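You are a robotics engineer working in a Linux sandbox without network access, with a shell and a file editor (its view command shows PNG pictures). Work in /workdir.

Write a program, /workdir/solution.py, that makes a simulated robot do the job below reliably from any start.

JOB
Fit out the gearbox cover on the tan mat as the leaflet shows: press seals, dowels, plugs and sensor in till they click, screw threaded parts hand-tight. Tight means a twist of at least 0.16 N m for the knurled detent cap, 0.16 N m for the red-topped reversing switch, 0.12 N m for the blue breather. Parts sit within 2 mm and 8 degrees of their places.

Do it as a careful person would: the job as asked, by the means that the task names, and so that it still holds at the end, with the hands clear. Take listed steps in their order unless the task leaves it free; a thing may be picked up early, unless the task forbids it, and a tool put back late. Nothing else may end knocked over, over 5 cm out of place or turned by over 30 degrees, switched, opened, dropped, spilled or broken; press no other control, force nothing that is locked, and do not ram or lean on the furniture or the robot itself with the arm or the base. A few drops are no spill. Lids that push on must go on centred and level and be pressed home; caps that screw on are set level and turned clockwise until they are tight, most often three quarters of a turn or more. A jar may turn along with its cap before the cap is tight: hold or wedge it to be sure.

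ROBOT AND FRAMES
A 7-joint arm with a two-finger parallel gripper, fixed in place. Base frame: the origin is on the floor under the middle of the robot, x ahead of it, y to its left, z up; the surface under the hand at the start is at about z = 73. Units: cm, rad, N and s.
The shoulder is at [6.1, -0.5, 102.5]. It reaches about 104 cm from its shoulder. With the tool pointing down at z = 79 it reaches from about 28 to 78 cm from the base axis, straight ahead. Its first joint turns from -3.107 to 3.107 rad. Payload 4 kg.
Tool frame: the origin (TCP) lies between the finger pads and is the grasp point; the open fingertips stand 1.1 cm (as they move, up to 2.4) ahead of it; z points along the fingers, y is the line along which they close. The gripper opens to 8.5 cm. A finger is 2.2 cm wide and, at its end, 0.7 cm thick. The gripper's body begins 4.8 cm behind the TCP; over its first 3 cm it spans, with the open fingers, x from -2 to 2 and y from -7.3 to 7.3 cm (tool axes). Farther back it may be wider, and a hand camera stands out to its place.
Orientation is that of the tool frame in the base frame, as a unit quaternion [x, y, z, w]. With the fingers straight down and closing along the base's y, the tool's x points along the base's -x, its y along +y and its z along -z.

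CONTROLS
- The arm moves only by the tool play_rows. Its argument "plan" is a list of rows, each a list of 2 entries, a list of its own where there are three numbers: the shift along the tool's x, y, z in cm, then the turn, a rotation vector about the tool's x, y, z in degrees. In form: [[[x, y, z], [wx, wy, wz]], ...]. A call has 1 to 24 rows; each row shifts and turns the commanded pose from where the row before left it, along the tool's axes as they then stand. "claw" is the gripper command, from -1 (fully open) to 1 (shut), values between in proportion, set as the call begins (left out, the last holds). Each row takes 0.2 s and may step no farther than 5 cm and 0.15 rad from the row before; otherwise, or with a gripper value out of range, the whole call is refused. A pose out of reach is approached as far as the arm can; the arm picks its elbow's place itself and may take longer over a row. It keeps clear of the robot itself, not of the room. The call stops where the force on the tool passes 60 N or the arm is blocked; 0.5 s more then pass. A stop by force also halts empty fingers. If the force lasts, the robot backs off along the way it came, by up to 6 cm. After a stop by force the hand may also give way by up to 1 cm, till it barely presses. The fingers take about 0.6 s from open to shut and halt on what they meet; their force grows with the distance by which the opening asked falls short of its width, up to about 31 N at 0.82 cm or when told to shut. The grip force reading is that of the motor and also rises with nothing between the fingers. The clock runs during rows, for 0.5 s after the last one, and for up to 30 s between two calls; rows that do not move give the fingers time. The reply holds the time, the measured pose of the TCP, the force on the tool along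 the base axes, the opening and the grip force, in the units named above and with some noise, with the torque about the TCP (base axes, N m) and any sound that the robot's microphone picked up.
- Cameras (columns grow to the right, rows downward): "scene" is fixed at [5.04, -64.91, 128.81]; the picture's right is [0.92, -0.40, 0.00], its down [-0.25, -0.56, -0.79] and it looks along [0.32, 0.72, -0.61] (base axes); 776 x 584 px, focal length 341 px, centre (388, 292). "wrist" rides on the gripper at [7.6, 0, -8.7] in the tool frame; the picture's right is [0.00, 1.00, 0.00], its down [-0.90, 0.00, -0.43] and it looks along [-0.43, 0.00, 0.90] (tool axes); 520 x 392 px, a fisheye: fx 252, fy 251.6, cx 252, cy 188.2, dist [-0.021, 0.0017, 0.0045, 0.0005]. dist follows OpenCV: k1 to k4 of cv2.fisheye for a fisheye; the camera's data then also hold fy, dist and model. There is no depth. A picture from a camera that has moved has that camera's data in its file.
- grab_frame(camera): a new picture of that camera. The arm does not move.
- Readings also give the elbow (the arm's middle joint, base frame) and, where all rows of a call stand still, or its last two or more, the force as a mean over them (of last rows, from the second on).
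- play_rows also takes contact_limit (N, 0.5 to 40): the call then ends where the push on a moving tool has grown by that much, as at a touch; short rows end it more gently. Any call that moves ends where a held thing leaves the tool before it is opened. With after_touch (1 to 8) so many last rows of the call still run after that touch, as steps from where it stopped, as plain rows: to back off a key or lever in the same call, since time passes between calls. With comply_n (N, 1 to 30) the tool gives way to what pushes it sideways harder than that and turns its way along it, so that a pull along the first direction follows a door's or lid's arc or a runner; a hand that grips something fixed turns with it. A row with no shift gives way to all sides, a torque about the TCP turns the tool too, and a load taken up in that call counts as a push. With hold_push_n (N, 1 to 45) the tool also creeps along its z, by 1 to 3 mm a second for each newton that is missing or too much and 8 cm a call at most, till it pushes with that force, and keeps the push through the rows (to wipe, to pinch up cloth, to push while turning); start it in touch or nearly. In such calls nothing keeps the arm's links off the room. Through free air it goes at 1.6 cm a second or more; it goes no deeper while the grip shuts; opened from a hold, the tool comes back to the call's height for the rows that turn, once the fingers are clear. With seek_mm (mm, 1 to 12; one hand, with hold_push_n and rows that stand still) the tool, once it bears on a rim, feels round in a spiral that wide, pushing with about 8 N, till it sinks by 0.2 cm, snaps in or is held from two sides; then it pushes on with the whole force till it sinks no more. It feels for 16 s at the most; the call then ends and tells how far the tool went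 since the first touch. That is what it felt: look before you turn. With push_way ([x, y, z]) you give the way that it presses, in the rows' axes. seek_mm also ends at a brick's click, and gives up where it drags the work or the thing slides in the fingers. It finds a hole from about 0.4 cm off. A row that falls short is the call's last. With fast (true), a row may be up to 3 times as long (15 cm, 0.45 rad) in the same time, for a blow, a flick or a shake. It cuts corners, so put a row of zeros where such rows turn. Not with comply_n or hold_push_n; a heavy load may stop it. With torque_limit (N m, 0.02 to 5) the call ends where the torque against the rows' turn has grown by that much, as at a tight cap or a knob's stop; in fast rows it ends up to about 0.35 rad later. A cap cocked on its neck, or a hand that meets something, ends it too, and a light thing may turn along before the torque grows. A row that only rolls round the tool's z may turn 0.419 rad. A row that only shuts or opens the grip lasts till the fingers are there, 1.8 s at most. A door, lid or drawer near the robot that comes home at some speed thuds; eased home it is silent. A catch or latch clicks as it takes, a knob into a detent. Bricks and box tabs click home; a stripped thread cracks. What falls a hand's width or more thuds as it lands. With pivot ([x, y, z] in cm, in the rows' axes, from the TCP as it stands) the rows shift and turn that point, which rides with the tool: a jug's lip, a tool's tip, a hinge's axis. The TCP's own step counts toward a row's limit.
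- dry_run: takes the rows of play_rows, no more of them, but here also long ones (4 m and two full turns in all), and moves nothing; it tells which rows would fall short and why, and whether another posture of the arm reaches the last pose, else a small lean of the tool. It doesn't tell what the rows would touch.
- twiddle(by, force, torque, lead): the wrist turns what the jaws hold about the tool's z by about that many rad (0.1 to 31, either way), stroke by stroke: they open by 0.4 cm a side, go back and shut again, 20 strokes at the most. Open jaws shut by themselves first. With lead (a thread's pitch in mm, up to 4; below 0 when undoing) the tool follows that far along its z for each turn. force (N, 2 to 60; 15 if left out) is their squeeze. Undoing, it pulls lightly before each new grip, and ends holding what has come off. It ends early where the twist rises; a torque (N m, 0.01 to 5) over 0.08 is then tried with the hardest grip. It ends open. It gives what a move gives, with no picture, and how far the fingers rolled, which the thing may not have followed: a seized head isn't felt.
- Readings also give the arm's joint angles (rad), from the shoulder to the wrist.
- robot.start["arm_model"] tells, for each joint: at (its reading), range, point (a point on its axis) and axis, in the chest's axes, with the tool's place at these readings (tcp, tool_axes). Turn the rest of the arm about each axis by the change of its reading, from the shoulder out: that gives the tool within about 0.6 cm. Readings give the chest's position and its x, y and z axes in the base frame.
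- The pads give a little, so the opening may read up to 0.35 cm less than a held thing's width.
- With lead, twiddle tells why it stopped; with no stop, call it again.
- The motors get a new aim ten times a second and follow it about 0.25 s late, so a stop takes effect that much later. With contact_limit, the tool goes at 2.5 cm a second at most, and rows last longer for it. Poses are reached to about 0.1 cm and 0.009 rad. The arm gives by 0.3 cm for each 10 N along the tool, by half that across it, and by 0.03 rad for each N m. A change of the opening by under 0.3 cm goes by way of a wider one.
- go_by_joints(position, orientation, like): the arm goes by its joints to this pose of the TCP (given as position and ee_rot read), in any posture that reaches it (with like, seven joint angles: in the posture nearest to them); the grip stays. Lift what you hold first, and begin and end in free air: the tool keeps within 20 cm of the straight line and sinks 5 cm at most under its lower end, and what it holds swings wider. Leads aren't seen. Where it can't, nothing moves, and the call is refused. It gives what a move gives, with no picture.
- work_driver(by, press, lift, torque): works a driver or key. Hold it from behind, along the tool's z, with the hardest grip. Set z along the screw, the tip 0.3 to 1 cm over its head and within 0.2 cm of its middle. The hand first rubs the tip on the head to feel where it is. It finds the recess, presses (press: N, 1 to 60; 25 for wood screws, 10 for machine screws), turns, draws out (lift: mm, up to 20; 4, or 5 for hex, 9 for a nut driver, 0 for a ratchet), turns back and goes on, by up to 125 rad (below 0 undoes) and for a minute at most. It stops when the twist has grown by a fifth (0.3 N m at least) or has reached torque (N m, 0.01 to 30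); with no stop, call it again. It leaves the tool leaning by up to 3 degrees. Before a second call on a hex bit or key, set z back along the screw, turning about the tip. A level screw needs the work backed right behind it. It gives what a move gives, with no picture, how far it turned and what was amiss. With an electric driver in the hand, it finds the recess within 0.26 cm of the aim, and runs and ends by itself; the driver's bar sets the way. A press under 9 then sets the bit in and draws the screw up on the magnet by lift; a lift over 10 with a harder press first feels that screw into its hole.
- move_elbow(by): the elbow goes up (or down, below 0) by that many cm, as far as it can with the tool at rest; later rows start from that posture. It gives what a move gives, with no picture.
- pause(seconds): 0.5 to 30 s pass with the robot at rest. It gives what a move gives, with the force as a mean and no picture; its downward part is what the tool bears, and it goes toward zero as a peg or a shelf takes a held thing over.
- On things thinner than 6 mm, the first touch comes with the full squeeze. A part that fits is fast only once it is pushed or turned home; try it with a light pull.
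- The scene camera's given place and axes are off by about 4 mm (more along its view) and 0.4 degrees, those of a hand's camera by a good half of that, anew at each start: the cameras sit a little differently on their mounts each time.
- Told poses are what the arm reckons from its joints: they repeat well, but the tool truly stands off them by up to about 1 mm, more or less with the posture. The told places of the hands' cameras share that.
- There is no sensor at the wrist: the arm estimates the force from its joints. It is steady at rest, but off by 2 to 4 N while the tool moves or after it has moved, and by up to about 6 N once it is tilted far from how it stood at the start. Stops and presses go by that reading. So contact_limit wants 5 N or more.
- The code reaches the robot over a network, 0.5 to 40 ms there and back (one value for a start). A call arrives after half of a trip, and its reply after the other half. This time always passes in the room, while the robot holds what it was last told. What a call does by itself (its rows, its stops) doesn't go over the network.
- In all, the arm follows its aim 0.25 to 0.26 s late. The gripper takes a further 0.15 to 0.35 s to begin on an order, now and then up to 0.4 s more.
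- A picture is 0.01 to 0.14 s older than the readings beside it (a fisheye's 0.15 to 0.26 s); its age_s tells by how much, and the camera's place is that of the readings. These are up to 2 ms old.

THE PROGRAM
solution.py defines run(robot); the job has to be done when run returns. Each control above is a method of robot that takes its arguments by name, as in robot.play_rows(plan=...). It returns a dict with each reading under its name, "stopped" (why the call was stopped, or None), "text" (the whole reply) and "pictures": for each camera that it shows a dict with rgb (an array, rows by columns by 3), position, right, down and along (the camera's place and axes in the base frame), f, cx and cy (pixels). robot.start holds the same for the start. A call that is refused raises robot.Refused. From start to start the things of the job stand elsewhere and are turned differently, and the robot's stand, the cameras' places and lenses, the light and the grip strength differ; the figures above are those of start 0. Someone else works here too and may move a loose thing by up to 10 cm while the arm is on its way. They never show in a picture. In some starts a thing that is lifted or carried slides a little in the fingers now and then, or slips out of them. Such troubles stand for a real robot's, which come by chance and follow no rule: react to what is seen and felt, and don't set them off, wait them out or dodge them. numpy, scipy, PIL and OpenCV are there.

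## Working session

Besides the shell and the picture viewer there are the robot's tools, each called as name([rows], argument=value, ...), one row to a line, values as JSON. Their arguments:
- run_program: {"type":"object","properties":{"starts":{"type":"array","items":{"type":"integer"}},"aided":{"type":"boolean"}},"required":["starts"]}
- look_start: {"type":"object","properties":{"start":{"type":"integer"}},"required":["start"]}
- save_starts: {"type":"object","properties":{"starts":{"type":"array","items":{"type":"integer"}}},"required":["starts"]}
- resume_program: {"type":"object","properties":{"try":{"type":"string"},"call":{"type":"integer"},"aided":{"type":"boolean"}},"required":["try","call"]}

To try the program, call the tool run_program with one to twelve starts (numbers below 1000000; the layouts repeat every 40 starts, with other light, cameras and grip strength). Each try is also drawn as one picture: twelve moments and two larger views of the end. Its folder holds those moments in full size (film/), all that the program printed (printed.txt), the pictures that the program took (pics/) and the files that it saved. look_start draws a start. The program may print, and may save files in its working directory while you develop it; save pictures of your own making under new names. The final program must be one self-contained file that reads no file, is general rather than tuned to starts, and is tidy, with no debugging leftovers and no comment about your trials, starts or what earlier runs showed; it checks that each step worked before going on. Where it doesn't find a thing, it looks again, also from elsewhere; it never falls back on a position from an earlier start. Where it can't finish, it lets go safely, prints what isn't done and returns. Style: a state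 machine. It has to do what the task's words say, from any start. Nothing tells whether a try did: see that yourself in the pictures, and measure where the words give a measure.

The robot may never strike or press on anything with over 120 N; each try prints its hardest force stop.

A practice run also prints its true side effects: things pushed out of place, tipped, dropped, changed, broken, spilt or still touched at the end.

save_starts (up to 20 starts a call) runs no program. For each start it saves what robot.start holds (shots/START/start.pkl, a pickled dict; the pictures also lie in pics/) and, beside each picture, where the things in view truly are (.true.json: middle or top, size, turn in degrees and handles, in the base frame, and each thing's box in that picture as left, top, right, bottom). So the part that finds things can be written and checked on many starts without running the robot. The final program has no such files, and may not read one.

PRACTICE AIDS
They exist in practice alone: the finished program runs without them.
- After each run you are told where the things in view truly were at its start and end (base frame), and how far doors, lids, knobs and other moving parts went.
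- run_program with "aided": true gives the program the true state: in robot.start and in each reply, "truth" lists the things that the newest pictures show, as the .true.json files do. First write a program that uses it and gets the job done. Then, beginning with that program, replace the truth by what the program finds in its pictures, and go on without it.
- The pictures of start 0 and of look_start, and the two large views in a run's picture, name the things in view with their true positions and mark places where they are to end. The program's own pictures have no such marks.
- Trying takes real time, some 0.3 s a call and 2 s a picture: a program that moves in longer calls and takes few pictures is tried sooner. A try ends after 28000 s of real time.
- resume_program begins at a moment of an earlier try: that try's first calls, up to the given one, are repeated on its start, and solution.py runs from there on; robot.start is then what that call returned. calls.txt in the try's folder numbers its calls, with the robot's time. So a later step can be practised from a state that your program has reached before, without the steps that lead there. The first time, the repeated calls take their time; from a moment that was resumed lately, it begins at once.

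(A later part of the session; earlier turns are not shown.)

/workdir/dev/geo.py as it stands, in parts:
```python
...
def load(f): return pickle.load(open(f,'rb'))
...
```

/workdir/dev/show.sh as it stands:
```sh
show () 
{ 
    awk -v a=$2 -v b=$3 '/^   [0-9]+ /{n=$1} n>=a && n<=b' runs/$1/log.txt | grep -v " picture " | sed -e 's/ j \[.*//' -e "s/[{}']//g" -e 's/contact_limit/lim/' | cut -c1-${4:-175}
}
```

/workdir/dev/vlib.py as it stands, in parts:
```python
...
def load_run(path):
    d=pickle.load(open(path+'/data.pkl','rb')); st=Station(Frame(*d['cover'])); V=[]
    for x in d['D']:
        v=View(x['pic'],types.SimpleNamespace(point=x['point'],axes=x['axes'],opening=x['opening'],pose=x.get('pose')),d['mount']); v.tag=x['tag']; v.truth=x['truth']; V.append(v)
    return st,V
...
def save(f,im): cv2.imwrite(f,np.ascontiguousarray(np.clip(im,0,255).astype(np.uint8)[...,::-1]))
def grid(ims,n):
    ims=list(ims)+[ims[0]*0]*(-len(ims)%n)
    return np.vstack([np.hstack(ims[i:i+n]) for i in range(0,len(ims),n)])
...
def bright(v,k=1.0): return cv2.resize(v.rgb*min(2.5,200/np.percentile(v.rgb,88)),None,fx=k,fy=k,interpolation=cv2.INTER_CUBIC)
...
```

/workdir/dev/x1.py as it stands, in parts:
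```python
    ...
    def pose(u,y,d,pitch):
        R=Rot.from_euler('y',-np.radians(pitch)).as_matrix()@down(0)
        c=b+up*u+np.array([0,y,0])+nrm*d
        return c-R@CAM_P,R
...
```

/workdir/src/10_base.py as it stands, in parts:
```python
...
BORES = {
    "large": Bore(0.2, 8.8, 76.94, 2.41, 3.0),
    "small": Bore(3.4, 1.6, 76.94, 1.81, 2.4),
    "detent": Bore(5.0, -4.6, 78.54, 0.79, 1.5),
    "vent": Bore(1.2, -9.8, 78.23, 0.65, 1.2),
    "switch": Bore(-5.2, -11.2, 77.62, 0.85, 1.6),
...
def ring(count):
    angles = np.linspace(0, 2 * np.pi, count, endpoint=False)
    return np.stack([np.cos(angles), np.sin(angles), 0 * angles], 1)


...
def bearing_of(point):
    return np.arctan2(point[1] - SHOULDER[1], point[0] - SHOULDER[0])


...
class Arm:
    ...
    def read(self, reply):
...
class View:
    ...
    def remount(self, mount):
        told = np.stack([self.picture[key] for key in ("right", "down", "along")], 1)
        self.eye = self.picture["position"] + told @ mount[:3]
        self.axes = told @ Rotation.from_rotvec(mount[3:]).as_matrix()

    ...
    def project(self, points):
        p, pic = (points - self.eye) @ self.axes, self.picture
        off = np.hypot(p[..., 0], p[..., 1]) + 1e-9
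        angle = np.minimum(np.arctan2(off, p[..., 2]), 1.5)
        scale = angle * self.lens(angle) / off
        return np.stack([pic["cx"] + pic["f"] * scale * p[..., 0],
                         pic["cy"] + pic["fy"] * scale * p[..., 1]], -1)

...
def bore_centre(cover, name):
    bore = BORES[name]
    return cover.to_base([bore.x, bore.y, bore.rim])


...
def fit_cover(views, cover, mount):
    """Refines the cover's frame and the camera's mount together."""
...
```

```bash
cd /workdir && python dev/sum.py 'runs/012_*'; grep TRUTH runs/012_start10/log.txt | grep -n "" | sed -n 1,30p
```

```text
== 012_start10 find_cover survey
  large oil seal/large @107: OK press retake take_out set_down OK press search <GAVE UP it was not found>
  small oil seal/small @213: OK press search <GAVE UP it was not found>
  green detent spring/detent @310: approach OK seek take_out set_down OK seek take_out set_down OK seek take_out set_down OK seek press done
  knurled detent cap/detent @406: OK seek screw press done
  blue breather/vent @433: re OK seek screw press done
  red-topped reversing switch/switch @471: re OK seek screw press done
  hollow dowel/dowel 1 @532: approach OK seek press done
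  hollow dowel/dowel 2 @560: approach search approach pick search approach drag search approach drag search approach drag search approach drag search approach pick search approach pick search approach pick search approach pick search approach pick search approach pick search approach <GAVE UP it took too many tries>
  yellow port plug/port 3 @869: approach pick search OK seek press done
== 012_start13 find_cover survey
  large ball bearing/large @24: approach pick carry lost search OK seek press done
  knurled detent cap/detent @222: OK screw press done
  blue breather/vent @247: OK seek screw press done
  red-topped reversing switch/switch @274: OK screw retake take_out lost search approach drag search approach drag search approach drag search approach drag search approach drag search approach drag search approach drag search approach drag search approach drag search approach drag search approach drag search approach <GAVE UP it took too many tries>
== 012_start19 find_cover survey
  knurled detent cap/detent @194: OK screw press done
  blue breather/vent @217: approach inspect approach pick lost search approach inspect re inspect approach pick search approach inspect approach pick search approach inspect approach pick search approach inspect approach pick search approach inspect approach <GAVE UP it took too many tries>
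  red-topped reversing switch/switch @380: OK screw press done
1:  TRUTH set_down [48.0, 72.7, 76.7] yaw -33.0 tilt 0 z [76.0, 77.5] from bore [-3.68 29.11] in hand off [ 0.08 -0.05  0.12]
2:  TRUTH carry [36.3, 48.4, 76.8] yaw -48.0 tilt 0 z [76.0, 77.6] from bore [-15.38   4.81] in hand off [ 0.01 -0.03  0.01]
3:  TRUTH set_in [51.7, 43.6, 80.1] yaw -62.0 tilt 0 z [79.3, 80.8] from bore [0.02 0.01] in hand off [-0.02 -0.06 -0.04]
4:  TRUTH press [52.0, 43.3, 77.0] yaw -61.0 tilt 0 z [76.2, 77.7] from bore [ 0.32 -0.29]
5:  TRUTH done [52.0, 43.2, 76.9] yaw -61.0 tilt 0 z [76.2, 77.7] from bore [ 0.32 -0.39]
6:  TRUTH carry [65.7, 10.4, 76.7] yaw -29.0 tilt 1 z [76.0, 77.5] from bore [  6.64 -30.42] in hand off [ 0.04 -0.08  0.02]
7:  TRUTH set_in [58.9, 40.9, 80.1] yaw -2.0 tilt 0 z [79.4, 80.8] from bore [-0.16  0.08] in hand off [-0.04 -0.07  0.02]
8:  TRUTH press [59.4, 40.4, 76.9] yaw -6.0 tilt 0 z [76.2, 77.6] from bore [ 0.34 -0.42]
9:  TRUTH done [59.4, 40.4, 76.9] yaw -6.0 tilt 0 z [76.2, 77.6] from bore [ 0.34 -0.42]
10:  TRUTH carry [27.4, 52.7, 76.5] yaw 6.0 tilt 0 z [75.9, 77.1] from bore [-24.28   9.11] in hand off [ 0.14 -0.1   0.02]
11:  TRUTH set_in [51.7, 43.7, 80.8] yaw -18.0 tilt 0 z [80.2, 81.4] from bore [0.02 0.11] in hand off [ 0.1  -0.07  0.  ]
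12:  TRUTH press [51.8, 43.7, 78.0] yaw -22.0 tilt 11 z [76.7, 79.4] from bore [0.12 0.11]
13:  TRUTH retake [51.8, 43.6, 78.0] yaw -22.0 tilt 11 z [76.7, 79.3] from bore [0.12 0.01]
14:  TRUTH take_out [51.8, 43.8, 78.1] yaw -24.0 tilt 9 z [76.9, 79.4] from bore [0.12 0.21] in hand off [ 0.21 -0.1  -0.11]
15:  TRUTH set_down [51.8, 43.8, 80.8] yaw -24.0 tilt 9 z [79.5, 82.0] from bore [0.12 0.21] in hand off [ 0.23 -0.1  -0.15]
16:  TRUTH carry [27.0, 53.4, 76.5] yaw -14.0 tilt 0 z [75.8, 77.1] from bore [-24.68   9.81] in hand off [ 0.1  -0.02 -0.03]
17:  TRUTH set_in [51.7, 43.6, 80.8] yaw -39.0 tilt 0 z [80.2, 81.5] from bore [0.02 0.01] in hand off [ 0.03 -0.03  0.06]
18:  TRUTH press [51.3, 44.3, 77.9] yaw -36.0 tilt 23 z [75.9, 79.8] from bore [-0.38  0.71]
19:  TRUTH carry [57.8, 16.2, 76.2] yaw -148.0 tilt 1 z [75.6, 76.8] from bore [ -1.26 -24.62] in hand off [ 0.04 -0.07  0.03]
20:  TRUTH set_in [58.9, 41.0, 80.7] yaw -157.0 tilt 1 z [80.1, 81.3] from bore [-0.16  0.18] in hand off [ 0.05 -0.1  -0.  ]
21:  TRUTH press [58.6, 41.4, 77.8] yaw -159.0 tilt 24 z [76.1, 79.5] from bore [-0.46  0.58]
22:  TRUTH carry [68.1, 2.2, 78.0] yaw -98.0 tilt 1 z [76.1, 79.9] from bore [  3.5  -35.41] in hand off [ 0.01 -0.03 -0.03]
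23:  TRUTH set_in [64.4, 37.7, 82.9] yaw -67.0 tilt 1 z [81.0, 84.8] from bore [-0.2   0.09] in hand off [ 0.   -0.1  -0.03]
24:  TRUTH press [64.9, 37.2, 78.1] yaw -66.0 tilt 0 z [76.2, 80.0] from bore [ 0.3  -0.41]
25:  TRUTH done [64.9, 37.2, 78.1] yaw -66.0 tilt 0 z [76.2, 80.0] from bore [ 0.3  -0.41]
26:  TRUTH carry [38.9, 33.8, 77.3] yaw -77.0 tilt 1 z [76.0, 78.6] from bore [-25.7   -3.81] in hand off [ 0.01 -0.06 -0.01]
27:  TRUTH set_in [64.6, 37.7, 83.9] yaw -90.0 tilt 0 z [82.6, 85.2] from bore [0.   0.09] in hand off [ 0.05 -0.07  0.  ]
28:  TRUTH take_out [64.4, 37.3, 81.3] yaw -77.0 tilt 3 z [80.0, 82.6] from bore [-0.2  -0.31] in hand off [ 0.06  0.   -0.28]
29:  TRUTH set_down [64.2, 37.2, 83.5] yaw -77.0 tilt 3 z [82.2, 84.8] from bore [-0.4  -0.41] in hand off [ 0.04 -0.05 -0.27]
30:  TRUTH carry [34.2, 46.2, 77.3] yaw -65.0 tilt 1 z [76.0, 78.6] from bore [-30.4    8.59] in hand off [ 0.08 -0.09 -0.02]
```

```bash
cd /workdir && . dev/show.sh; show 012_start10 0 30; cat dev/vlib.py; cat dev/ev_survey.py
```

```text
find_cover  sw 93 tilt -0
   1 t2 3 claw: -1.0 p[8.31, 45.15, 110.06] f[0, 2, 0] w8.51 g0.0 
   2 t8 go_by_joints  p[42.91, 15.09, 110.05] f[-1, 2, 0] w8.51 g0.1 
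   3 t10 6  p[55.9, 20.45, 105.92] f[-1, -1, 0] w8.51 g0.1 
survey  sw -0 tilt 14
   5 t14 14 claw: -1.0 p[59.69, 36.26, 85.9] f[0, 1, 0] w8.51 g0.0 
   7 t16 6 claw: -1.0 p[48.74, 45.33, 85.96] f[1, 0, 0] w8.51 g0.1 
   9 t19 14 claw: -1.0 p[52.51, 32.56, 92.0] f[0, 0, -1] w8.51 g0.1 
   11 t23 15 claw: -1.0 p[56.24, 37.02, 85.8] f[-2, 2, 0] w8.51 g0.1 
   13 t25 6 claw: -1.0 p[65.05, 26.57, 85.91] f[-1, 2, -1] w8.51 g0.1 
   15 t28 12 claw: -1.0 p[44.54, 63.45, 90.23] f[0, 1, -1] w8.51 g0.1 
   17 t30 8 claw: -1.0 p[30.15, 43.62, 90.91] f[0, 0, 0] w8.51 g0.0 
   19 t32 8 claw: -1.0 p[43.15, 23.53, 90.93] f[0, 1, -1] w8.51 g0.0 
   21 t34 8 claw: -1.0 p[64.48, 10.84, 90.84] f[0, -1, -1] w8.51 g0.1 
   23 t36 7 claw: -1.0 p[80.06, 23.93, 89.38] f[-1, 0, 0] w8.51 g0.1 
   25 t70 15 claw: -1.0 p[45.44, 69.35, 83.37] f[1, 0, 0] w8.51 g0.0 
   27 t72 10 claw: -1.0 p[41.92, 55.63, 85.03] f[0, 1, -2] w8.51 g0.0 
   29 t74 6 claw: -1.0 p[28.5, 44.21, 85.0] f[0, 3, -1] w8.51 g0.1 
import pickle,glob,types,sys,time
exec(''.join(open(f).read() for f in sorted(glob.glob('/workdir/src/[1234]*.py'))))
K={t.kind.name:t.kind for t in STEPS}; KINDS=list(K.values())
def load_run(path):
    d=pickle.load(open(path+'/data.pkl','rb')); st=Station(Frame(*d['cover'])); V=[]
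    for x in d['D']:
        v=View(x['pic'],types.SimpleNamespace(point=x['point'],axes=x['axes'],opening=x['opening'],pose=x.get('pose')),d['mount']); v.tag=x['tag']; v.truth=x['truth']; V.append(v)
    return st,V
def true_part(t):
    k=K[t['name']]; c=np.array(t['centre']); yaw=np.radians(t['yaw'])
    if t['tilt']>12: return None
    foot=at_height(c,t['foot_top_z'][0])
    if k is SENSOR:
        foot=foot+0.8*flat(yaw+np.pi/2); yaw-=np.pi/2
    return Part(k,foot,turn_z(yaw))
def true_parts(v): return [p for p in (true_part(t) for t in v.truth if t['name'] in K) if p is not None]
def save(f,im): cv2.imwrite(f,np.ascontiguousarray(np.clip(im,0,255).astype(np.uint8)[...,::-1]))
def grid(ims,n):
    ims=list(ims)+[ims[0]*0]*(-len(ims)%n)
    return np.vstack([np.hstack(ims[i:i+n]) for i in range(0,len(ims),n)])
RUNS=sorted(glob.glob('/workdir/runs/00[89]_start*'))
def load_scenes(path):
    d=pickle.load(open(path+'/data.pkl','rb')); st,V=load_run(path)
    if 'leaflet' not in d:
        c,m,e=fit_cover(V[:9],st.cover,d['mount']); d['cover']=(*c.origin[:2],c.angle); d['mount']=m; st=Station(c)
        d['leaflet']=find_leaflet([Scene(v,st) for v in V[:9]],c); pickle.dump(d,open(path+'/data.pkl','wb')); st,V=load_run(path)
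    st.place_leaflet(*d['leaflet'])
    return st,[Scene(v,st) for v in V]
def outline(im,view,part,col=(255,0,255),corner=0,scale=1):
    c=np.zeros(im.shape[:2],np.uint8); paint(c,view,part,corner,scale)
    e=(c!=cv2.erode(c,np.ones((2,2),np.uint8))); im[e]=col
def crop(view,part,n=44,scale=3,parts=None):
    c=(view.project(part.middle)-n).round().astype(int)
    im=cv2.resize(window(view.rgb,c,(2*n,2*n)),None,fx=scale,fy=scale,interpolation=cv2.INTER_CUBIC)
    im=im*min(3,190/max(1,np.percentile(im[...,0],70)))
    for p in ([part] if parts is None else parts): outline(im,view,p,(255,0,255),c,scale)
    return im
import json
C=pickle.load(open('/workdir/dev/covers.pkl','rb'))
C[19]=(65.2,22.7,np.pi/4)
def layout(s):
    T=[]
    for cam in ('scene','wrist'):
        t=json.load(open(f'/workdir/shots/{s}/pics/000_{cam}.true.json')); t=t if isinstance(t,list) else t['things']
        T+=[x for x in t if 'centre' in x and not any(x['name']==y['name'] and x['centre']==y['centre'] for y in T)]
    if s not in C: return None
    x,y,a=C[s]; d,l=turn_z(-a)[:2,:2]@[x,y]; d=52.2+5*round((d-52.2)/5); l=5*round(l/5); x,y=turn_z(a)[:2,:2]@[d,l]
    st=Station(Frame(x,y,a)); lf=[t for t in T if 'leaflet' in t['name']]
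    if lf:
        t=lf[0]; b=np.radians(t['yaw']+90); f=st.cover.to_local(np.array(t['centre'])-flat(b)*9.65); st.place_leaflet(f[0],f[1],wrap(b-a))
    else: st.place_leaflet(11.5,0,0)
    for t in T:
        if t['name'] not in K: continue
        p=true_part(t)
        if p is None:
            k=K[t['name']]; ax=np.diag([1.,-1,-1]) if t['tilt']>170 else Rotation.from_euler('ZYZ',[{4:-0.6,19:2.46,28:2.36}[s],np.pi/2-k.rest,0]).as_matrix()
            p=resting(k,at_height(t['centre'],TABLE),ax)
        st.loose.append(p)
    return st
def load_pic(run,i):
    """Station as it was known at picture i of a traced run, and the picture's view."""
    d=pickle.load(open(f'/workdir/runs/{run}/data.pkl','rb')); st=Station(Frame(*d['cover'])); st.place_leaflet(*d['leaflet'])
    if i>=1000: i=min(range(len(d['D'])),key=lambda k:abs(d['D'][k]['n']-(i-1000)))
    x=d['D'][i]; st.loose=[Part(K[n],f,a) for n,f,a in x['loose'] or []]; st.fitted=[Part(K[n],f,a) for n,f,a in x['fitted'] or []]
    v=View(x['pic'],types.SimpleNamespace(point=x['point'],axes=x['axes'],opening=x['opening'],pose=x.get('pose')),d['mount']); v.tag=x['tag']; v.truth=x['truth']; v.x=x; v.i=i
    return st,v
def bright(v,k=1.0): return cv2.resize(v.rgb*min(2.5,200/np.percentile(v.rgb,88)),None,fx=k,fy=k,interpolation=cv2.INTER_CUBIC)
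def traced(run,tags):
    """Yields (station, view) for the pictures of a traced run that were taken in these states."""
    d=pickle.load(open(run+'/data.pkl','rb'))
    for i,x in enumerate(d['D']):
        if x['tag'] not in tags: continue
        st=Station(Frame(*d['cover'])); st.place_leaflet(*d['leaflet'])
        st.loose=[Part(K[n],f,a) for n,f,a in x['loose'] or []]; st.fitted=[Part(K[n],f,a) for n,f,a in x['fitted'] or []]
        v=View(x['pic'],types.SimpleNamespace(point=x['point'],axes=x['axes'],opening=x['opening'],pose=x.get('pose')),d['mount']); v.tag=x['tag']; v.truth=x['truth']; v.x=x; v.i=i
        yield st,v
def grounds(st,S):
    v=S.view; H,W=v.grey.shape
    local=st.cover.to_local(v.on_level(np.stack(np.meshgrid(np.arange(W),np.arange(H)),-1),TABLE))
    return local,{"mat":inside(local,*MAT,0.3),"bench":~inside(local,*MAT,-0.3)&inside(local,*BENCH,0.4),"beyond":~inside(local,*BENCH,-0.4)&inside(local,*BENCH,-2.5)}
exec(open('/workdir/dev/vlib.py').read())
cv2.setNumThreads(1)
from multiprocessing import Pool
def one(r):
    st,SS=load_scenes(r); out=[]
    T={}
    for S in SS:
        for t in S.view.truth:
            if t['name'] in K: T[t['name'],tuple(np.round(t['centre'],0))]=t
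    t0=time.time(); F=find_parts(SS[1:9],st,[t.kind for t in STEPS]); dt=time.time()-t0
    out.append(f'{r[-12:]} found {len(F)} truth {len(T)} {dt:.0f}s minq {min((round(p.score/max(p.shown,1),2),p.kind.name) for p in F)} mins {min((int(p.score),p.kind.name) for p in F)}')
    for p in F:
        c=[t for t in T.values() if t['name']==p.kind.name]
        t=min(c,key=lambda t:np.linalg.norm(p.middle-t['centre'])) if c else None
        if t is None: out.append('   no truth '+p.kind.name); continue
        tp=true_part(t); e=np.linalg.norm((p.middle-(tp.middle if tp else t['centre']))[:2])
        if e>0.3 or not p.standing or tp is None: out.append(f'   {p.kind.name} err {e:.2f} axis {p.axes[:,2].round(2)} true tilt {t["tilt"]} yaw {t["yaw"]} score {p.score:.0f}/{p.shown:.0f} at {st.cover.to_local(p.middle).round(1)}')
    return '\n'.join(out)
with Pool(2) as P:
    for o in P.imap(one,[r for r in RUNS if len(sys.argv)<2 or r.split('start')[1] in sys.argv[1:]]): print(o,flush=True)
```

```bash
cd /workdir && export OMP_NUM_THREADS=1 && cat > /tmp/a.py <<'E'
exec(open('/workdir/dev/vlib.py').read())
d=pickle.load(open('runs/012_start10/data.pkl','rb'))
print(d['cover'],d['mount'].round(3),d['leaflet'])
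st,V=load_run('runs/012_start10')
print([(v.tag) for v in V[:14]])
c,m,e=fit_cover(V[1:11],st.cover,d['mount']); print(c.origin,c.angle,m.round(3),e)
for i in range(6):
    c1,m1,e=fit_cover([V[i]],st.cover,d['mount']); print(i,c1.origin,c1.angle,m1.round(3),e, V[i].pose.heading-bearing_of(V[i].pose.point), V[i].pose.tilt)
ims=[]
for i in (0,1,3,5):
    v=V[i]; v.remount(d['mount']); im=bright(v,1.5)
    for n,b in BORES.items():
        px=(v.project(bore_centre(st.cover,n)+b.radius*ring(24))+0.5)*1.5-0.5
        for p in px: cv2.circle(im,tuple(int(round(x)) for x in p),0,(255,0,255),-1)
    ims.append(im)
save('/tmp/o.png',grid(ims,2))
for t in V[3].truth: print(t['name'],t.get('centre'),t.get('yaw'))
E
python /tmp/a.py
```

```text
(np.float64(57.81109969768482), np.float64(37.27620319932579), np.float64(0.7933451990065389)) [-0.361  0.295 -0.235 -0.005  0.003 -0.004] (np.float64(11.891891891891891), np.float64(-1.36082474226804), np.float64(-0.03490658503988659), 21.0)
['find_cover', 'survey', 'survey', 'survey', 'survey', 'survey', 'survey', 'survey', 'survey', 'survey', 'survey', 'survey', 'survey', 'survey']
[57.8126999 37.275792   0.       ] 0.7933295859420213 [-0.36   0.294 -0.236 -0.005  0.003 -0.004] 0.11543436217630075Traceback (most recent call last):
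  File "/tmp/a.py", line 8, in <module>
    c1,m1,e=fit_cover([V[i]],st.cover,d['mount']); print(i,c1.origin,c1.angle,m1.round(3),e, V[i].pose.heading-bearing_of(V[i].pose.point), V[i].pose.tilt)
                                                                                             ^^^^^^^^^^^^^^^^^
AttributeError: 'tuple' object has no attribute 'heading'
```

View /tmp/o.png

```text
The path /tmp/o.png does not exist. Please provide a valid path.
```

```bash
cd /workdir && export OMP_NUM_THREADS=1 && sed -i 's/pose=x.get(.pose.))/pose=x.get("pose") and Pose(*x["pose"]))/' dev/vlib.py && python /tmp/a.py
```

```text
(np.float64(57.81109969768482), np.float64(37.27620319932579), np.float64(0.7933451990065389)) [-0.361  0.295 -0.235 -0.005  0.003 -0.004] (np.float64(11.891891891891891), np.float64(-1.36082474226804), np.float64(-0.03490658503988659), 21.0)
['find_cover', 'survey', 'survey', 'survey', 'survey', 'survey', 'survey', 'survey', 'survey', 'survey', 'survey', 'survey', 'survey', 'survey']
[57.8126999 37.275792   0.       ] 0.7933295859420213 [-0.36   0.294 -0.236 -0.005  0.003 -0.004] 0.11543436217630075
0 [58.4223527 37.2456069  0.       ] 0.7890087182097256 [ 0.     0.017 -0.244 -0.001  0.     0.   ] 0.10882968992024439 -0.0012230382751945434 0.2465184651775493
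1 [57.8110997 37.2762032  0.       ] 0.7933451990065389 [-0.361  0.295 -0.235 -0.005  0.003 -0.004] inf -1.587521065881392 0.2096515863116389
2 [57.8110997 37.2762032  0.       ] 0.7933451990065389 [-0.361  0.295 -0.235 -0.005  0.003 -0.004] inf -1.589891369801195 0.21240391231540653
3 [58.30850436 37.19464919  0.        ] 0.7882574846557904 [-0.     0.021 -0.296 -0.003  0.002  0.   ] 0.0877635426461551 0.00421708153466982 0.20839477198713388
4 [57.8110997 37.2762032  0.       ] 0.7933451990065389 [-0.361  0.295 -0.235 -0.005  0.003 -0.004] inf 1.5896296130865397 0.20892329815305677
5 [57.8110997 37.2762032  0.       ] 0.7933451990065389 [-0.361  0.295 -0.235 -0.005  0.003 -0.004] inf 1.5846040489972544 0.2117240850268793
large ball bearing [48.3, 72.4, 73.8] -34.0
small ball bearing [65.7, 10.0, 73.7] -28.0
detent plunger [68.1, 1.6, 74.9] -98.0
green detent spring [39.3, 33.6, 74.3] -77.0
large oil seal [27.9, 52.5, 73.6] 6.0
small oil seal [58.0, 15.8, 73.6] -146.0
hollow dowel [42.1, 27.3, 74.1] -63.0
hollow dowel [45.5, 22.6, 74.1] -10.0
yellow port plug [33.8, 60.6, 73.8] -23.0
yellow port plug [33.5, 37.1, 73.8] -178.0
yellow port plug [46.0, 60.4, 73.8] -68.0
knurled detent cap [43.7, 53.4, 74.3] -36.0
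black speed sensor [49.8, 25.1, 75.2] 172.0
red-topped reversing switch [81.8, 18.7, 74.6] 114.0
blue breather [78.0, 14.7, 74.7] -157.0
gearbox cover leaflet [74.3, 51.0, 86.3] -47.0
```

View /tmp/o.png

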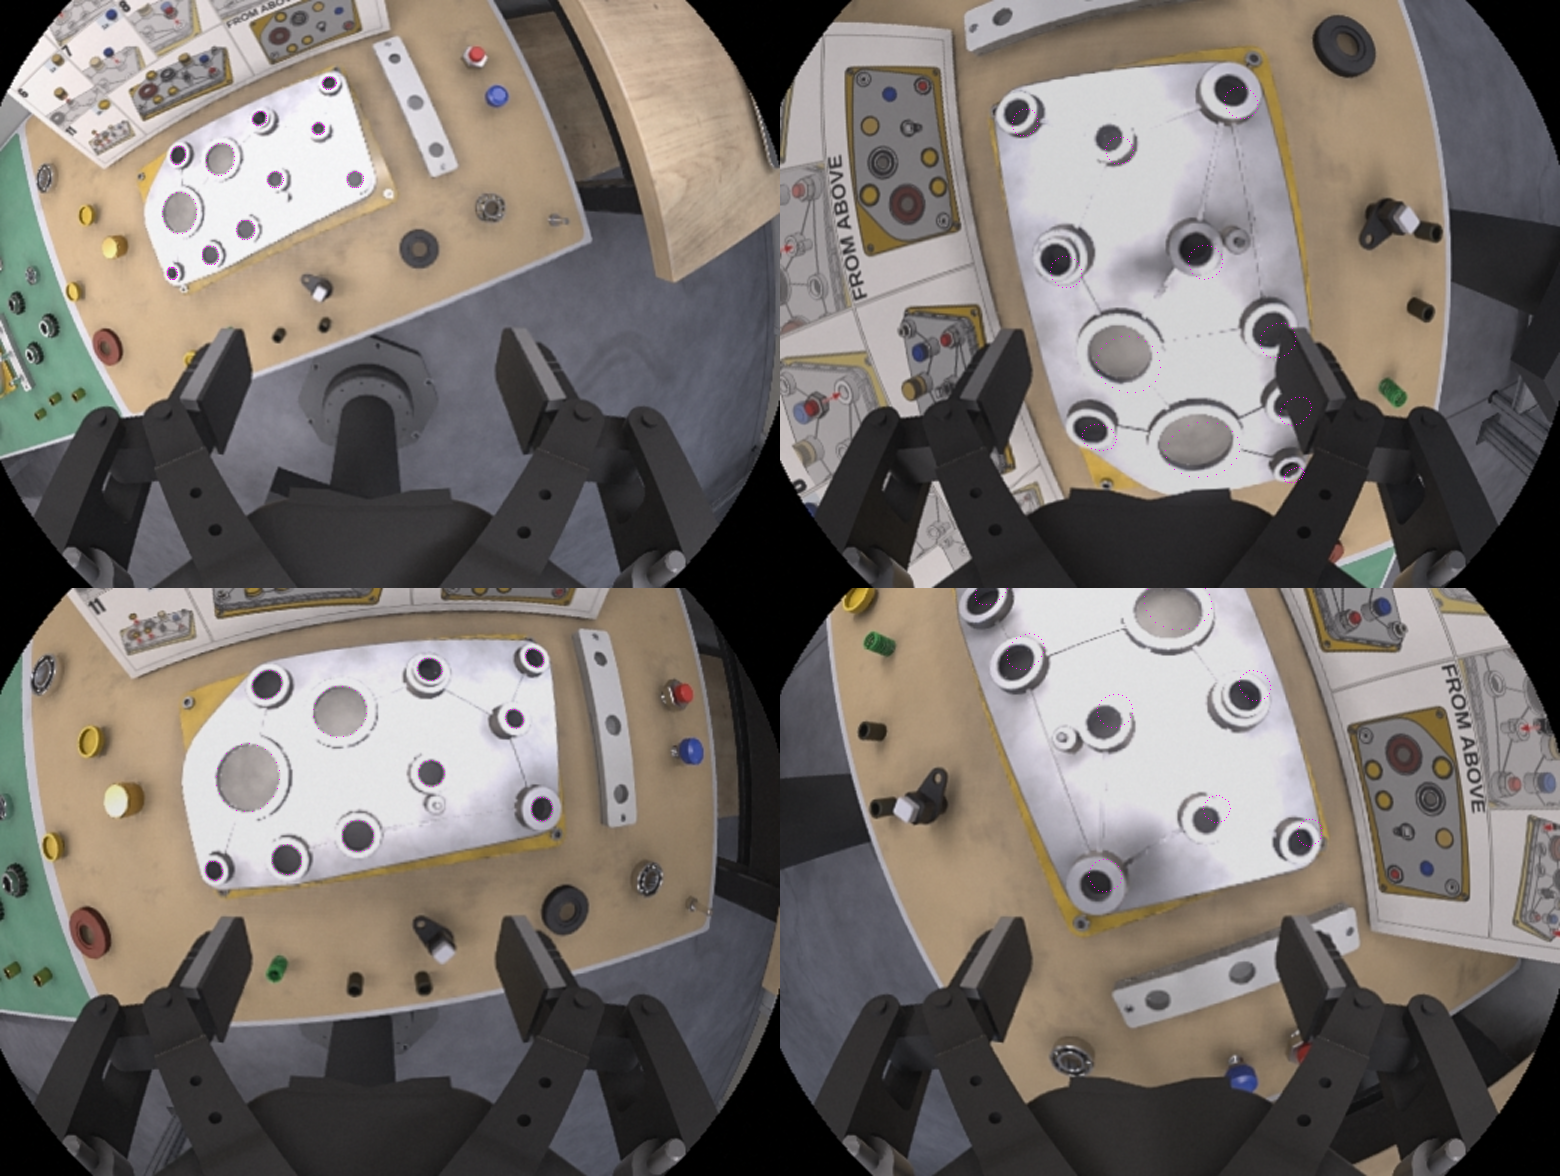

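```bash
cd /workdir && . dev/show.sh; show 012_start10 560 680 200 | grep -v "claw: -1.0"; echo; show 012_start13 274 350 200| grep -v "claw: -1.0"
```

```text
  TRUTH done [45.1, 41.8, 77.3] yaw -52.0 tilt 1 z [76.2, 78.4] from bore [ 0.41 -0.25]
next_step hollow dowel/dowel 1 sw -0 tilt 0
approach hollow dowel/dowel 2 sw -0 tilt 0
search hollow dowel/dowel 2 sw -0 tilt 0
  missing [] odd [(hollow dowel, [58.3, 42.6, 77.5], [0.71, -0.04, 0.71], 1723, 946)]
approach hollow dowel/dowel 2 sw 91 tilt 12
  TRUE [([45.1, 41.8, 77.3], 1), ([45.5, 22.6, 74.1], 0)]
   576 t1262 19 claw: 0.32 p[58.76, 42.53, 86.05] f[-1, 1, -3] w2.9 g0.0 
pick hollow dowel/dowel 2 sw -42 tilt 0
  part [57.55 42.62 76.74] axis [ 0.71 -0.04  0.71] q 1.82 grip cost 5.32 w 1.4 open 2.9 tilt 0
   577 t1263 1 claw: 0.32 p[58.84, 42.57, 84.06] f[0, 2, -1] w2.9 g0.0 
   578 t1264 1  p[58.77, 42.54, 82.33] f[0, 1, -2] w2.9 g0.0 
   579 t1265 5 lim: 10 p[59.05, 42.46, 81.01] f[-2, -1, 9] w3.04 g2.5 
   580 t1266 1  p[59.05, 42.58, 80.98] f[-2, -5, 20] w3.14 g5.1 
   581 t1266 1  p[59.0, 42.65, 80.96] f[-1, -4, 30] w3.17 g5.0 
   582 t1268 1  p[58.69, 43.22, 79.32] f[4, 5, 18] w3.73 g3.9 
   583 t1269 3  p[58.69, 43.22, 79.3] f[4, 5, 19] w3.76 g5.2 
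   584 t1270 3  p[58.15, 42.66, 81.34] f[2, 0, -3] w2.9 g0.0 
search hollow dowel/dowel 2 sw -42 tilt -2
  missing [] odd [(hollow dowel, [58.3, 42.6, 77.4], [0.74, 0.0, 0.67], 1697, 947)]
approach hollow dowel/dowel 2 sw 91 tilt 12
  TRUE [([45.1, 41.8, 77.3], 1), ([45.5, 22.6, 74.1], 0)]
drag hollow dowel/dowel 2 sw 91 tilt 12
   599 t1304 24 claw: 1.0 p[59.72, 39.5, 86.47] f[0, 0, -2] w0.0 g16.1 
   600 t1306 6 claw: 1.0 p[58.29, 42.74, 86.63] f[1, 0, -2] w0.0 g15.7 
   601 t1309 11 lim: 8 p[58.42, 42.55, 81.51] f[-2, 2, -1] w0.0 g15.3 
   602 t1311 11 lim: 6 p[58.42, 42.53, 80.49] f[-1, 0, -1] w0.0 g15.2 
   603 t1314 11 lim: 15 p[55.55, 39.74, 80.35] f[1, 2, -2] w0.0 g15.6 
   604 t1315 3  p[55.57, 39.64, 82.4] f[1, 2, -2] w0.0 g16.1 
search hollow dowel/dowel 2 sw -134 tilt -0
  missing [] odd [(hollow dowel, [57.1, 40.9, 77.1], [0.09, -0.92, 0.39], 1624, 987)]
approach hollow dowel/dowel 2 sw 91 tilt 12
  TRUE [([45.1, 41.8, 77.3], 1), ([45.5, 22.6, 74.1], 0)]
drag hollow dowel/dowel 2 sw 91 tilt 12
   619 t1351 24 claw: 1.0 p[58.64, 38.13, 86.05] f[1, 0, -3] w0.0 g16.8 
   620 t1353 6 claw: 1.0 p[57.15, 40.89, 85.99] f[0, 0, -3] w0.0 g16.5 
   621 t1356 10 lim: 8 p[57.0, 41.05, 80.97] f[-1, 0, -1] w0.0 g16.6 
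   622 t1358 11 lim: 6 p[57.12, 41.04, 80.36] f[-3, 1, 3] w0.0 g17.1 
   623 t1364 24 lim: 15 p[50.35, 34.46, 79.91] f[-1, 1, -3] w0.0 g17.1 
   624 t1365 4 lim: 15 p[49.19, 33.34, 79.86] f[1, 2, -2] w0.0 g17.3 
   625 t1366 3  p[49.23, 33.41, 81.93] f[0, 1, -2] w0.0 g17.0 
search hollow dowel/dowel 2 sw -134 tilt -0
  missing [] odd [(hollow dowel, [57.4, 39.6, 76.5], [-0.81, 0.57, -0.08], 1735, 1417)]
approach hollow dowel/dowel 2 sw 91 tilt 12
  TRUE [([45.1, 41.8, 77.3], 1), ([45.5, 22.6, 74.1], 0)]
drag hollow dowel/dowel 2 sw 91 tilt 12
   640 t1400 12 claw: 1.0 p[54.3, 37.26, 83.89] f[0, -1, -1] w0.0 g17.0 
   641 t1403 10 lim: 8 p[56.57, 39.0, 80.44] f[-2, -2, 3] w0.0 g17.0 
   642 t1405 14 lim: 6 p[56.57, 38.99, 80.45] f[-3, -1, 2] w0.0 g17.7 stopped in row 7: TOUCH
   643 t1410 24 lim: 15 p[49.93, 32.27, 80.43] f[0, -1, -1] w0.0 g16.2 
   644 t1412 4 lim: 15 p[48.85, 31.17, 80.46] f[0, 1, 0] w0.0 g17.2 
   645 t1412 3  p[48.76, 31.11, 82.43] f[-2, -1, -1] w0.0 g16.8 
search hollow dowel/dowel 2 sw 2 tilt 48
  missing [] odd [(hollow dowel, [57.6, 39.4, 76.6], [-0.81, 0.58, 0.02], 1800, 1433)]
approach hollow dowel/dowel 2 sw 91 tilt 12
  TRUE [([45.1, 41.8, 77.3], 1), ([45.5, 22.6, 74.1], 0)]
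drag hollow dowel/dowel 2 sw 91 tilt 12
   660 t1450 16 claw: 1.0 p[52.77, 37.43, 82.66] f[1, -3, 0] w0.0 g17.3 
   661 t1452 10 lim: 8 p[56.13, 38.73, 80.15] f[0, -3, 5] w0.0 g16.9 
   662 t1454 15 lim: 6 p[56.16, 38.71, 80.17] f[-1, -2, 1] w0.0 g17.1 stopped in row 6: TOUCH
   663 t1459 24 lim: 15 p[49.57, 32.07, 80.07] f[0, -3, -1] w0.0 g17.2 
   664 t1460 4 lim: 15 p[48.48, 31.01, 79.99] f[0, -1, 0] w0.0 g17.0 
   665 t1462 3  p[48.44, 31.02, 81.99] f[0, -2, -2] w0.0 g17.0 
search hollow dowel/dowel 2 sw -14 tilt 64
  missing [] odd [(hollow dowel, [57.3, 39.8, 77.4], [0.37, -0.78, 0.51], 1604, 1251)]
approach hollow dowel/dowel 2 sw 40 tilt 12
  TRUE [([45.1, 41.8, 77.3], 1), ([45.5, 22.6, 74.1], 0)]
   680 t1496 24 claw: 0.14 p[57.97, 35.52, 85.15] f[-3, 2, -3] w3.63 g0.1 

  TRUTH done [76.5, 20.2, 78.8] yaw 148.0 tilt 0 z [77.1, 80.5] from bore [0.07 0.05]
next_step blue breather/vent sw 0 tilt 4
approach red-topped reversing switch/switch sw 0 tilt 4
   275 t629 7 claw: -0.07 p[68.12, 12.85, 82.46] f[1, 1, -1] w4.56 g0.1 
pick red-topped reversing switch/switch sw 36 tilt -0
  part [68.16 12.82 73.  ] axis [0. 0. 1.] q 1.81 grip cost 1.44 w 2.68 open 4.6 tilt 0
   277 t631 1 claw: -0.07 p[68.18, 12.82, 80.52] f[0, 1, 1] w4.56 g0.1 
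   278 t632 1  p[68.21, 12.8, 78.73] f[0, 1, 0] w4.56 g0.1 
   279 t634 5 lim: 10 p[68.13, 12.81, 76.47] f[1, 2, 1] w4.56 g0.2 
   280 t635 3 claw: 1.0 p[68.12, 12.81, 76.49] f[1, 2, 1] w2.67 g38.7 
   281 t637 4  p[68.12, 12.86, 79.5] f[1, 1, -2] w2.67 g38.9 
carry red-topped reversing switch/switch sw 34 tilt 0
  TRUTH carry [68.3, 12.9, 77.7] yaw -134.0 tilt 0 z [76.0, 79.3] from bore [-4.6  -1.73] in hand off [ 0.12  0.1  -0.04]
   283 t639 7  p[72.82, 14.63, 83.6] f[0, 1, -1] w2.67 g38.5 
set_in red-topped reversing switch/switch sw 0 tilt 0
  TRUTH set_in [73.0, 14.6, 81.8] yaw -167.0 tilt 0 z [80.1, 83.4] from bore [ 0.1  -0.03] in hand off [ 0.14  0.07 -0.04]
   285 t640 5 lim: 8 p[72.9, 14.6, 81.42] f[1, -1, 0] w2.67 g38.8 
   286 t642 7 lim: 6 p[72.81, 14.67, 80.83] f[0, 1, 0] w2.67 g38.6 stopped in row 7: TOUCH
screw red-topped reversing switch/switch sw 0 tilt 0
   287 t666 twiddle by: 24.0, lead: 1.5, torque: 0.22 p[72.66, 13.99, 80.77] f[-1, 1, 0] w0.0 g31.1 fingers rolled: 2.967 | strokes: 2 | stopped: the grip shut on nothing
   288 t667 3  p[72.66, 13.98, 80.77] f[0, 1, 0] w0.0 g30.8 
   289 t668 3  p[72.64, 13.99, 84.78] f[2, 1, -1] w0.0 g31.4 
retake red-topped reversing switch/switch sw 10 tilt 0
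  TRUTH retake [60.1, 4.8, 74.3] yaw 0.0 tilt 90 z [72.3, 76.4] from bore [-12.8   -9.83]
   291 t669 1 claw: 0.14 p[72.67, 14.02, 83.76] f[2, 1, 0] w3.69 g0.0 
   292 t671 8 lim: 8 p[72.67, 13.99, 80.78] f[0, 1, 0] w3.69 g0.0 
   293 t674 twiddle by: -24.0, lead: -1.5 p[72.66, 13.99, 80.78] f[0, 1, 0] w0.0 g31.5 fingers rolled: 0.0 | strokes: 0 | stopped: the jaws are shut, and hold nothing
   294 t675 3 claw: 1.0 p[72.66, 13.99, 80.78] f[0, 1, 0] w0.0 g31.6 
take_out red-topped reversing switch/switch sw 10 tilt -0
  TRUTH take_out [60.1, 4.8, 74.3] yaw 0.0 tilt 90 z [72.3, 76.4] from bore [-12.8   -9.83] in hand off [-15.14   3.64   4.68]
   296 t677 8 lim: 20 p[72.68, 14.0, 83.63] f[0, 1, -1] w0.0 g31.3 
lost red-topped reversing switch/switch sw 10 tilt -0
  TRUTH lost [60.1, 4.8, 74.3] yaw 0.0 tilt 90 z [72.3, 76.4] from bore [-12.8   -9.83] in hand off [-15.17   3.64   7.51]
   298 t679 5  p[72.67, 13.99, 83.59] f[0, 1, -1] w0.0 g31.4 
   299 t680 1  p[72.62, 13.98, 86.61] f[1, 1, -1] w0.0 g31.1 
search red-topped reversing switch/switch sw 10 tilt -0
  missing [] odd [(red-topped r, [63.0, 31.1, 77.5], [0.65, -0.04, 0.76], 1729, 3)]
approach red-topped reversing switch/switch sw 91 tilt 12
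  TRUE [([60.1, 4.8, 74.3], 90)]
drag red-topped reversing switch/switch sw 91 tilt 12
   314 t722 24 claw: 1.0 p[65.34, 27.91, 87.04] f[1, 0, -1] w0.0 g28.8 
   315 t724 6 claw: 1.0 p[63.09, 31.1, 87.28] f[2, 1, -1] w0.0 g28.8 
   316 t726 11 lim: 8 p[62.93, 31.09, 82.15] f[0, 1, 0] w0.0 g28.3 
   317 t729 11 lim: 6 p[62.92, 31.08, 81.0] f[1, 2, 0] w0.0 g28.6 
   318 t734 24 lim: 15 p[56.31, 37.7, 81.04] f[1, 0, 1] w0.0 g28.4 
   319 t736 4 lim: 15 p[55.17, 38.85, 81.1] f[1, 1, -1] w0.0 g28.5 
   320 t737 3  p[55.32, 38.87, 83.08] f[1, 0, -1] w0.0 g29.0 
search red-topped reversing switch/switch sw -145 tilt -0
  missing [] odd [(red-topped r, [63.0, 31.1, 77.5], [0.65, -0.04, 0.76], 1925, 3)]
approach red-topped reversing switch/switch sw 90 tilt 12
  TRUE [([60.1, 4.8, 74.3], 90)]
drag red-topped reversing switch/switch sw 90 tilt 12
   336 t783 24 claw: 1.0 p[65.21, 27.94, 86.89] f[2, 0, -2] w0.0 g31.2 
   337 t784 6 claw: 1.0 p[62.97, 31.15, 87.2] f[2, -1, -1] w0.0 g31.8 
   338 t787 10 lim: 8 p[62.91, 31.05, 82.18] f[0, 1, 0] w0.0 g31.0 
   339 t790 11 lim: 6 p[62.93, 31.06, 81.05] f[2, 2, 0] w0.0 g31.5 
   340 t795 24 lim: 15 p[56.36, 37.72, 80.9] f[1, 0, 0] w0.0 g31.2 
   341 t796 4 lim: 15 p[55.21, 38.76, 80.79] f[2, 1, -1] w0.0 g31.5 
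   342 t798 3  p[55.24, 38.81, 82.84] f[2, 1, -2] w0.0 g30.5 
search red-topped reversing switch/switch sw -145 tilt -0
```

```bash
cd /workdir && . dev/show.sh; show 012_start19 217 330 220 | grep -v "claw: -1.0"
```

```text
  TRUTH done [72.0, 23.0, 79.2] yaw -33.0 tilt 0 z [77.8, 80.5] from bore [-0.02  0.07]
next_step knurled detent cap/detent sw -0 tilt -0
approach blue breather/vent sw -0 tilt -0
inspect blue breather/vent sw -0 tilt -0
  missing [] odd [(blue breathe, [75.3, 8.3, 74.1], [-0.71, 0.62, 0.34], 3644, 1773)]
approach blue breather/vent sw 61 tilt 12
  TRUE [([75.2, 8.4, 74.1], 70)]
   222 t425 13 claw: 0.06 p[74.16, 9.37, 82.61] f[-2, 1, 0] w3.95 g0.0 
pick blue breather/vent sw 131 tilt -6
  part [76.72  7.27 73.51] axis [-0.73  0.59  0.34] q 2.22 grip cost 3.24 w 2.48 open 4.0 tilt -5
   224 t427 1 claw: 0.06 p[74.41, 9.13, 80.45] f[-1, 0, 0] w3.95 g0.0 
   225 t428 1  p[74.52, 8.99, 78.79] f[0, 0, 1] w3.95 g0.1 
   226 t429 5 lim: 10 p[74.73, 8.94, 76.58] f[-3, 1, 2] w3.95 g0.0 
   227 t430 1  p[74.64, 8.91, 76.55] f[-1, 0, 0] w3.95 g0.0 
   228 t431 3 claw: 1.0 p[74.64, 8.91, 76.56] f[-2, 0, -1] w2.47 g25.7 
   229 t433 4  p[74.69, 8.93, 79.54] f[-1, 1, 0] w0.0 g21.5 
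lost blue breather/vent sw 133 tilt -5
  TRUTH lost [75.9, 9.3, 74.3] yaw -117.0 tilt 90 z [72.9, 75.6] from bore [ 2.9  -7.27] in hand off [0.6  1.03 2.74]
   231 t434 5  p[74.67, 8.92, 79.5] f[0, 1, -1] w0.0 g21.6 stopped in row 1: the held thing left the tool; the commanded pose is now the measured one
   232 t435 1  p[74.63, 8.92, 82.55] f[-2, 0, -1] w0.0 g21.2 
search blue breather/vent sw 133 tilt -5
  missing [] odd [(blue breathe, [75.9, 9.2, 74.1], [-0.85, 0.39, 0.34], 5047, 3733)]
approach blue breather/vent sw 91 tilt 12
  TRUE [([75.9, 9.3, 74.3], 90)]
inspect blue breather/vent sw 91 tilt 12
  missing [] odd [(blue breathe, [75.7, 9.3, 74.1], [-0.83, 0.45, 0.34], 2458, 1698)]
approach blue breather/vent sw 62 tilt 12
  TRUE [([75.9, 9.3, 74.3], 90)]
   252 t489 12 claw: -0.12 p[74.48, 10.19, 82.55] f[-2, 2, 0] w4.79 g0.0 
pick blue breather/vent sw 122 tilt -5
  part [77.42  8.65 73.51] axis [-0.87  0.36  0.34] q 2.02 grip cost 4.37 w 2.48 open 4.7 tilt -5
   254 t491 1 claw: -0.12 p[74.76, 9.94, 80.51] f[0, 2, 1] w4.79 g0.0 
   255 t492 1  p[74.85, 9.76, 78.7] f[0, 1, -1] w4.79 g0.0 
   256 t493 5 lim: 10 p[75.05, 9.69, 76.6] f[0, 1, 1] w4.79 g0.1 
   257 t494 3 claw: 1.0 p[75.04, 9.68, 76.59] f[0, 1, 1] w2.62 g25.8 
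   258 t496 4  p[75.06, 9.65, 79.63] f[0, 2, -1] w2.62 g25.4 
set_down blue breather/vent sw 129 tilt -5
  TRUTH set_down [75.9, 9.3, 77.3] yaw -117.0 tilt 90 z [75.9, 78.6] from bore [ 2.9  -7.27] in hand off [ 0.14  0.31 -0.18]
   260 t500 19  p[69.76, -9.49, 78.95] f[-1, 3, 1] w2.55 g25.3 
   261 t502 4 lim: 8 p[69.7, -9.36, 77.08] f[1, 3, 2] w2.55 g26.1 
   262 t504 8 lim: 5 p[69.63, -9.42, 76.62] f[0, 5, 3] w2.55 g25.4 stopped in row 8: TOUCH
   263 t506 3 claw: 0.1 p[69.63, -9.41, 76.62] f[0, 5, 2] w3.84 g0.1 
   264 t507 3  p[66.82, -11.63, 78.31] f[-1, 3, 0] w3.84 g0.1 
inspect blue breather/vent sw 48 tilt 65
  missing [] odd [(blue breathe, [71.6, -7.5, 74.1], [0.27, 0.9, 0.34], 4032, 1960)]
approach blue breather/vent sw 36 tilt 12
  TRUE [([71.6, -7.4, 74.1], 70)]
   269 t518 10 claw: 0.06 p[66.97, -11.35, 84.89] f[0, 2, 0] w3.99 g0.0 
pick blue breather/vent sw 37 tilt 12
  part [71.21 -9.13 73.51] axis [0.27 0.9  0.34] q 2.12 grip cost 2.50 w 2.48 open 4.0 tilt -5
   271 t519 7 claw: 0.06 p[66.98, -11.35, 84.9] f[0, 2, 0] w3.99 g0.0 
   272 t520 7  p[66.97, -11.35, 84.9] f[0, 2, 0] w3.99 g0.0 
   273 t521 22 lim: 10 p[66.98, -11.35, 84.9] f[0, 2, 0] w3.99 g0.0 
   274 t521 7  p[66.98, -11.35, 84.9] f[0, 2, 0] w3.99 g0.0 
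   275 t522 7  p[66.97, -11.35, 84.9] f[0, 2, 0] w3.99 g0.0 
   276 t523 7  p[66.98, -11.35, 84.9] f[0, 2, 1] w3.99 g0.1 
   277 t524 3  p[66.98, -11.35, 84.9] f[-1, 3, 1] w3.99 g0.0 
   278 t525 3  p[66.23, -11.67, 88.77] f[0, 2, -1] w3.99 g0.0 
search blue breather/vent sw 37 tilt 12
  missing [] odd [(blue breathe, [71.7, -7.5, 74.1], [0.27, 0.9, 0.34], 4190, 2012)]
approach blue breather/vent sw 41 tilt 12
  TRUE [([71.6, -7.4, 74.1], 70)]
inspect blue breather/vent sw 41 tilt 12
  missing [] odd [(blue breathe, [71.6, -7.6, 74.1], [0.3, 0.89, 0.34], 4072, 1967)]
approach blue breather/vent sw 36 tilt 12
  TRUE [([71.6, -7.4, 74.1], 70)]
   297 t567 9 claw: 0.06 p[67.46, -10.65, 84.9] f[-2, 0, 2] w3.95 g0.1 
pick blue breather/vent sw 36 tilt 12
  part [71.11 -9.11 73.51] axis [0.3  0.89 0.34] q 2.12 grip cost 2.49 w 2.48 open 4.0 tilt -5
   299 t568 7 claw: 0.06 p[67.46, -10.65, 84.9] f[-1, 0, 2] w3.95 g0.1 
   300 t569 7  p[67.46, -10.65, 84.9] f[-1, 0, 2] w3.95 g0.1 
   301 t569 21 lim: 10 p[67.49, -10.62, 84.89] f[1, 2, 1] w3.95 g0.1 
   302 t570 7  p[67.45, -10.66, 84.91] f[-1, 1, 1] w3.95 g0.1 
   303 t571 7  p[67.46, -10.66, 84.92] f[-1, 1, 1] w3.95 g0.1 
   304 t572 7  p[67.45, -10.66, 84.91] f[-1, 1, 0] w3.95 g0.0 
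   305 t573 3  p[67.45, -10.66, 84.91] f[-1, 1, 0] w3.95 g0.1 
   306 t574 3  p[66.71, -10.99, 88.71] f[-1, 1, -1] w3.95 g0.1 
search blue breather/vent sw 36 tilt 12
  missing [] odd [(blue breathe, [71.6, -7.6, 74.1], [0.27, 0.9, 0.34], 4304, 2067)]
approach blue breather/vent sw 41 tilt 12
  TRUE [([71.6, -7.4, 74.1], 70)]
inspect blue breather/vent sw 41 tilt 12
  missing [] odd [(blue breathe, [71.6, -7.6, 74.1], [0.27, 0.9, 0.34], 4133, 1974)]
approach blue breather/vent sw 36 tilt 12
  TRUE [([71.6, -7.4, 74.1], 70)]
   325 t618 9 claw: 0.06 p[67.38, -10.73, 84.89] f[-1, 2, 0] w3.95 g0.1 
pick blue breather/vent sw 36 tilt 12
  part [71.18 -9.14 73.51] axis [0.27 0.9  0.34] q 2.14 grip cost 2.50 w 2.48 open 4.0 tilt -5
   327 t619 7 claw: 0.06 p[67.38, -10.73, 84.89] f[-1, 2, 0] w3.95 g0.1 
   328 t620 7  p[67.38, -10.73, 84.89] f[-1, 2, 0] w3.95 g0.1 
   329 t620 21 lim: 10 p[67.38, -10.7, 84.91] f[-2, 0, -1] w3.95 g0.0 
   330 t621 7  p[67.37, -10.72, 84.82] f[-1, 1, 0] w3.95 g0.2 
```

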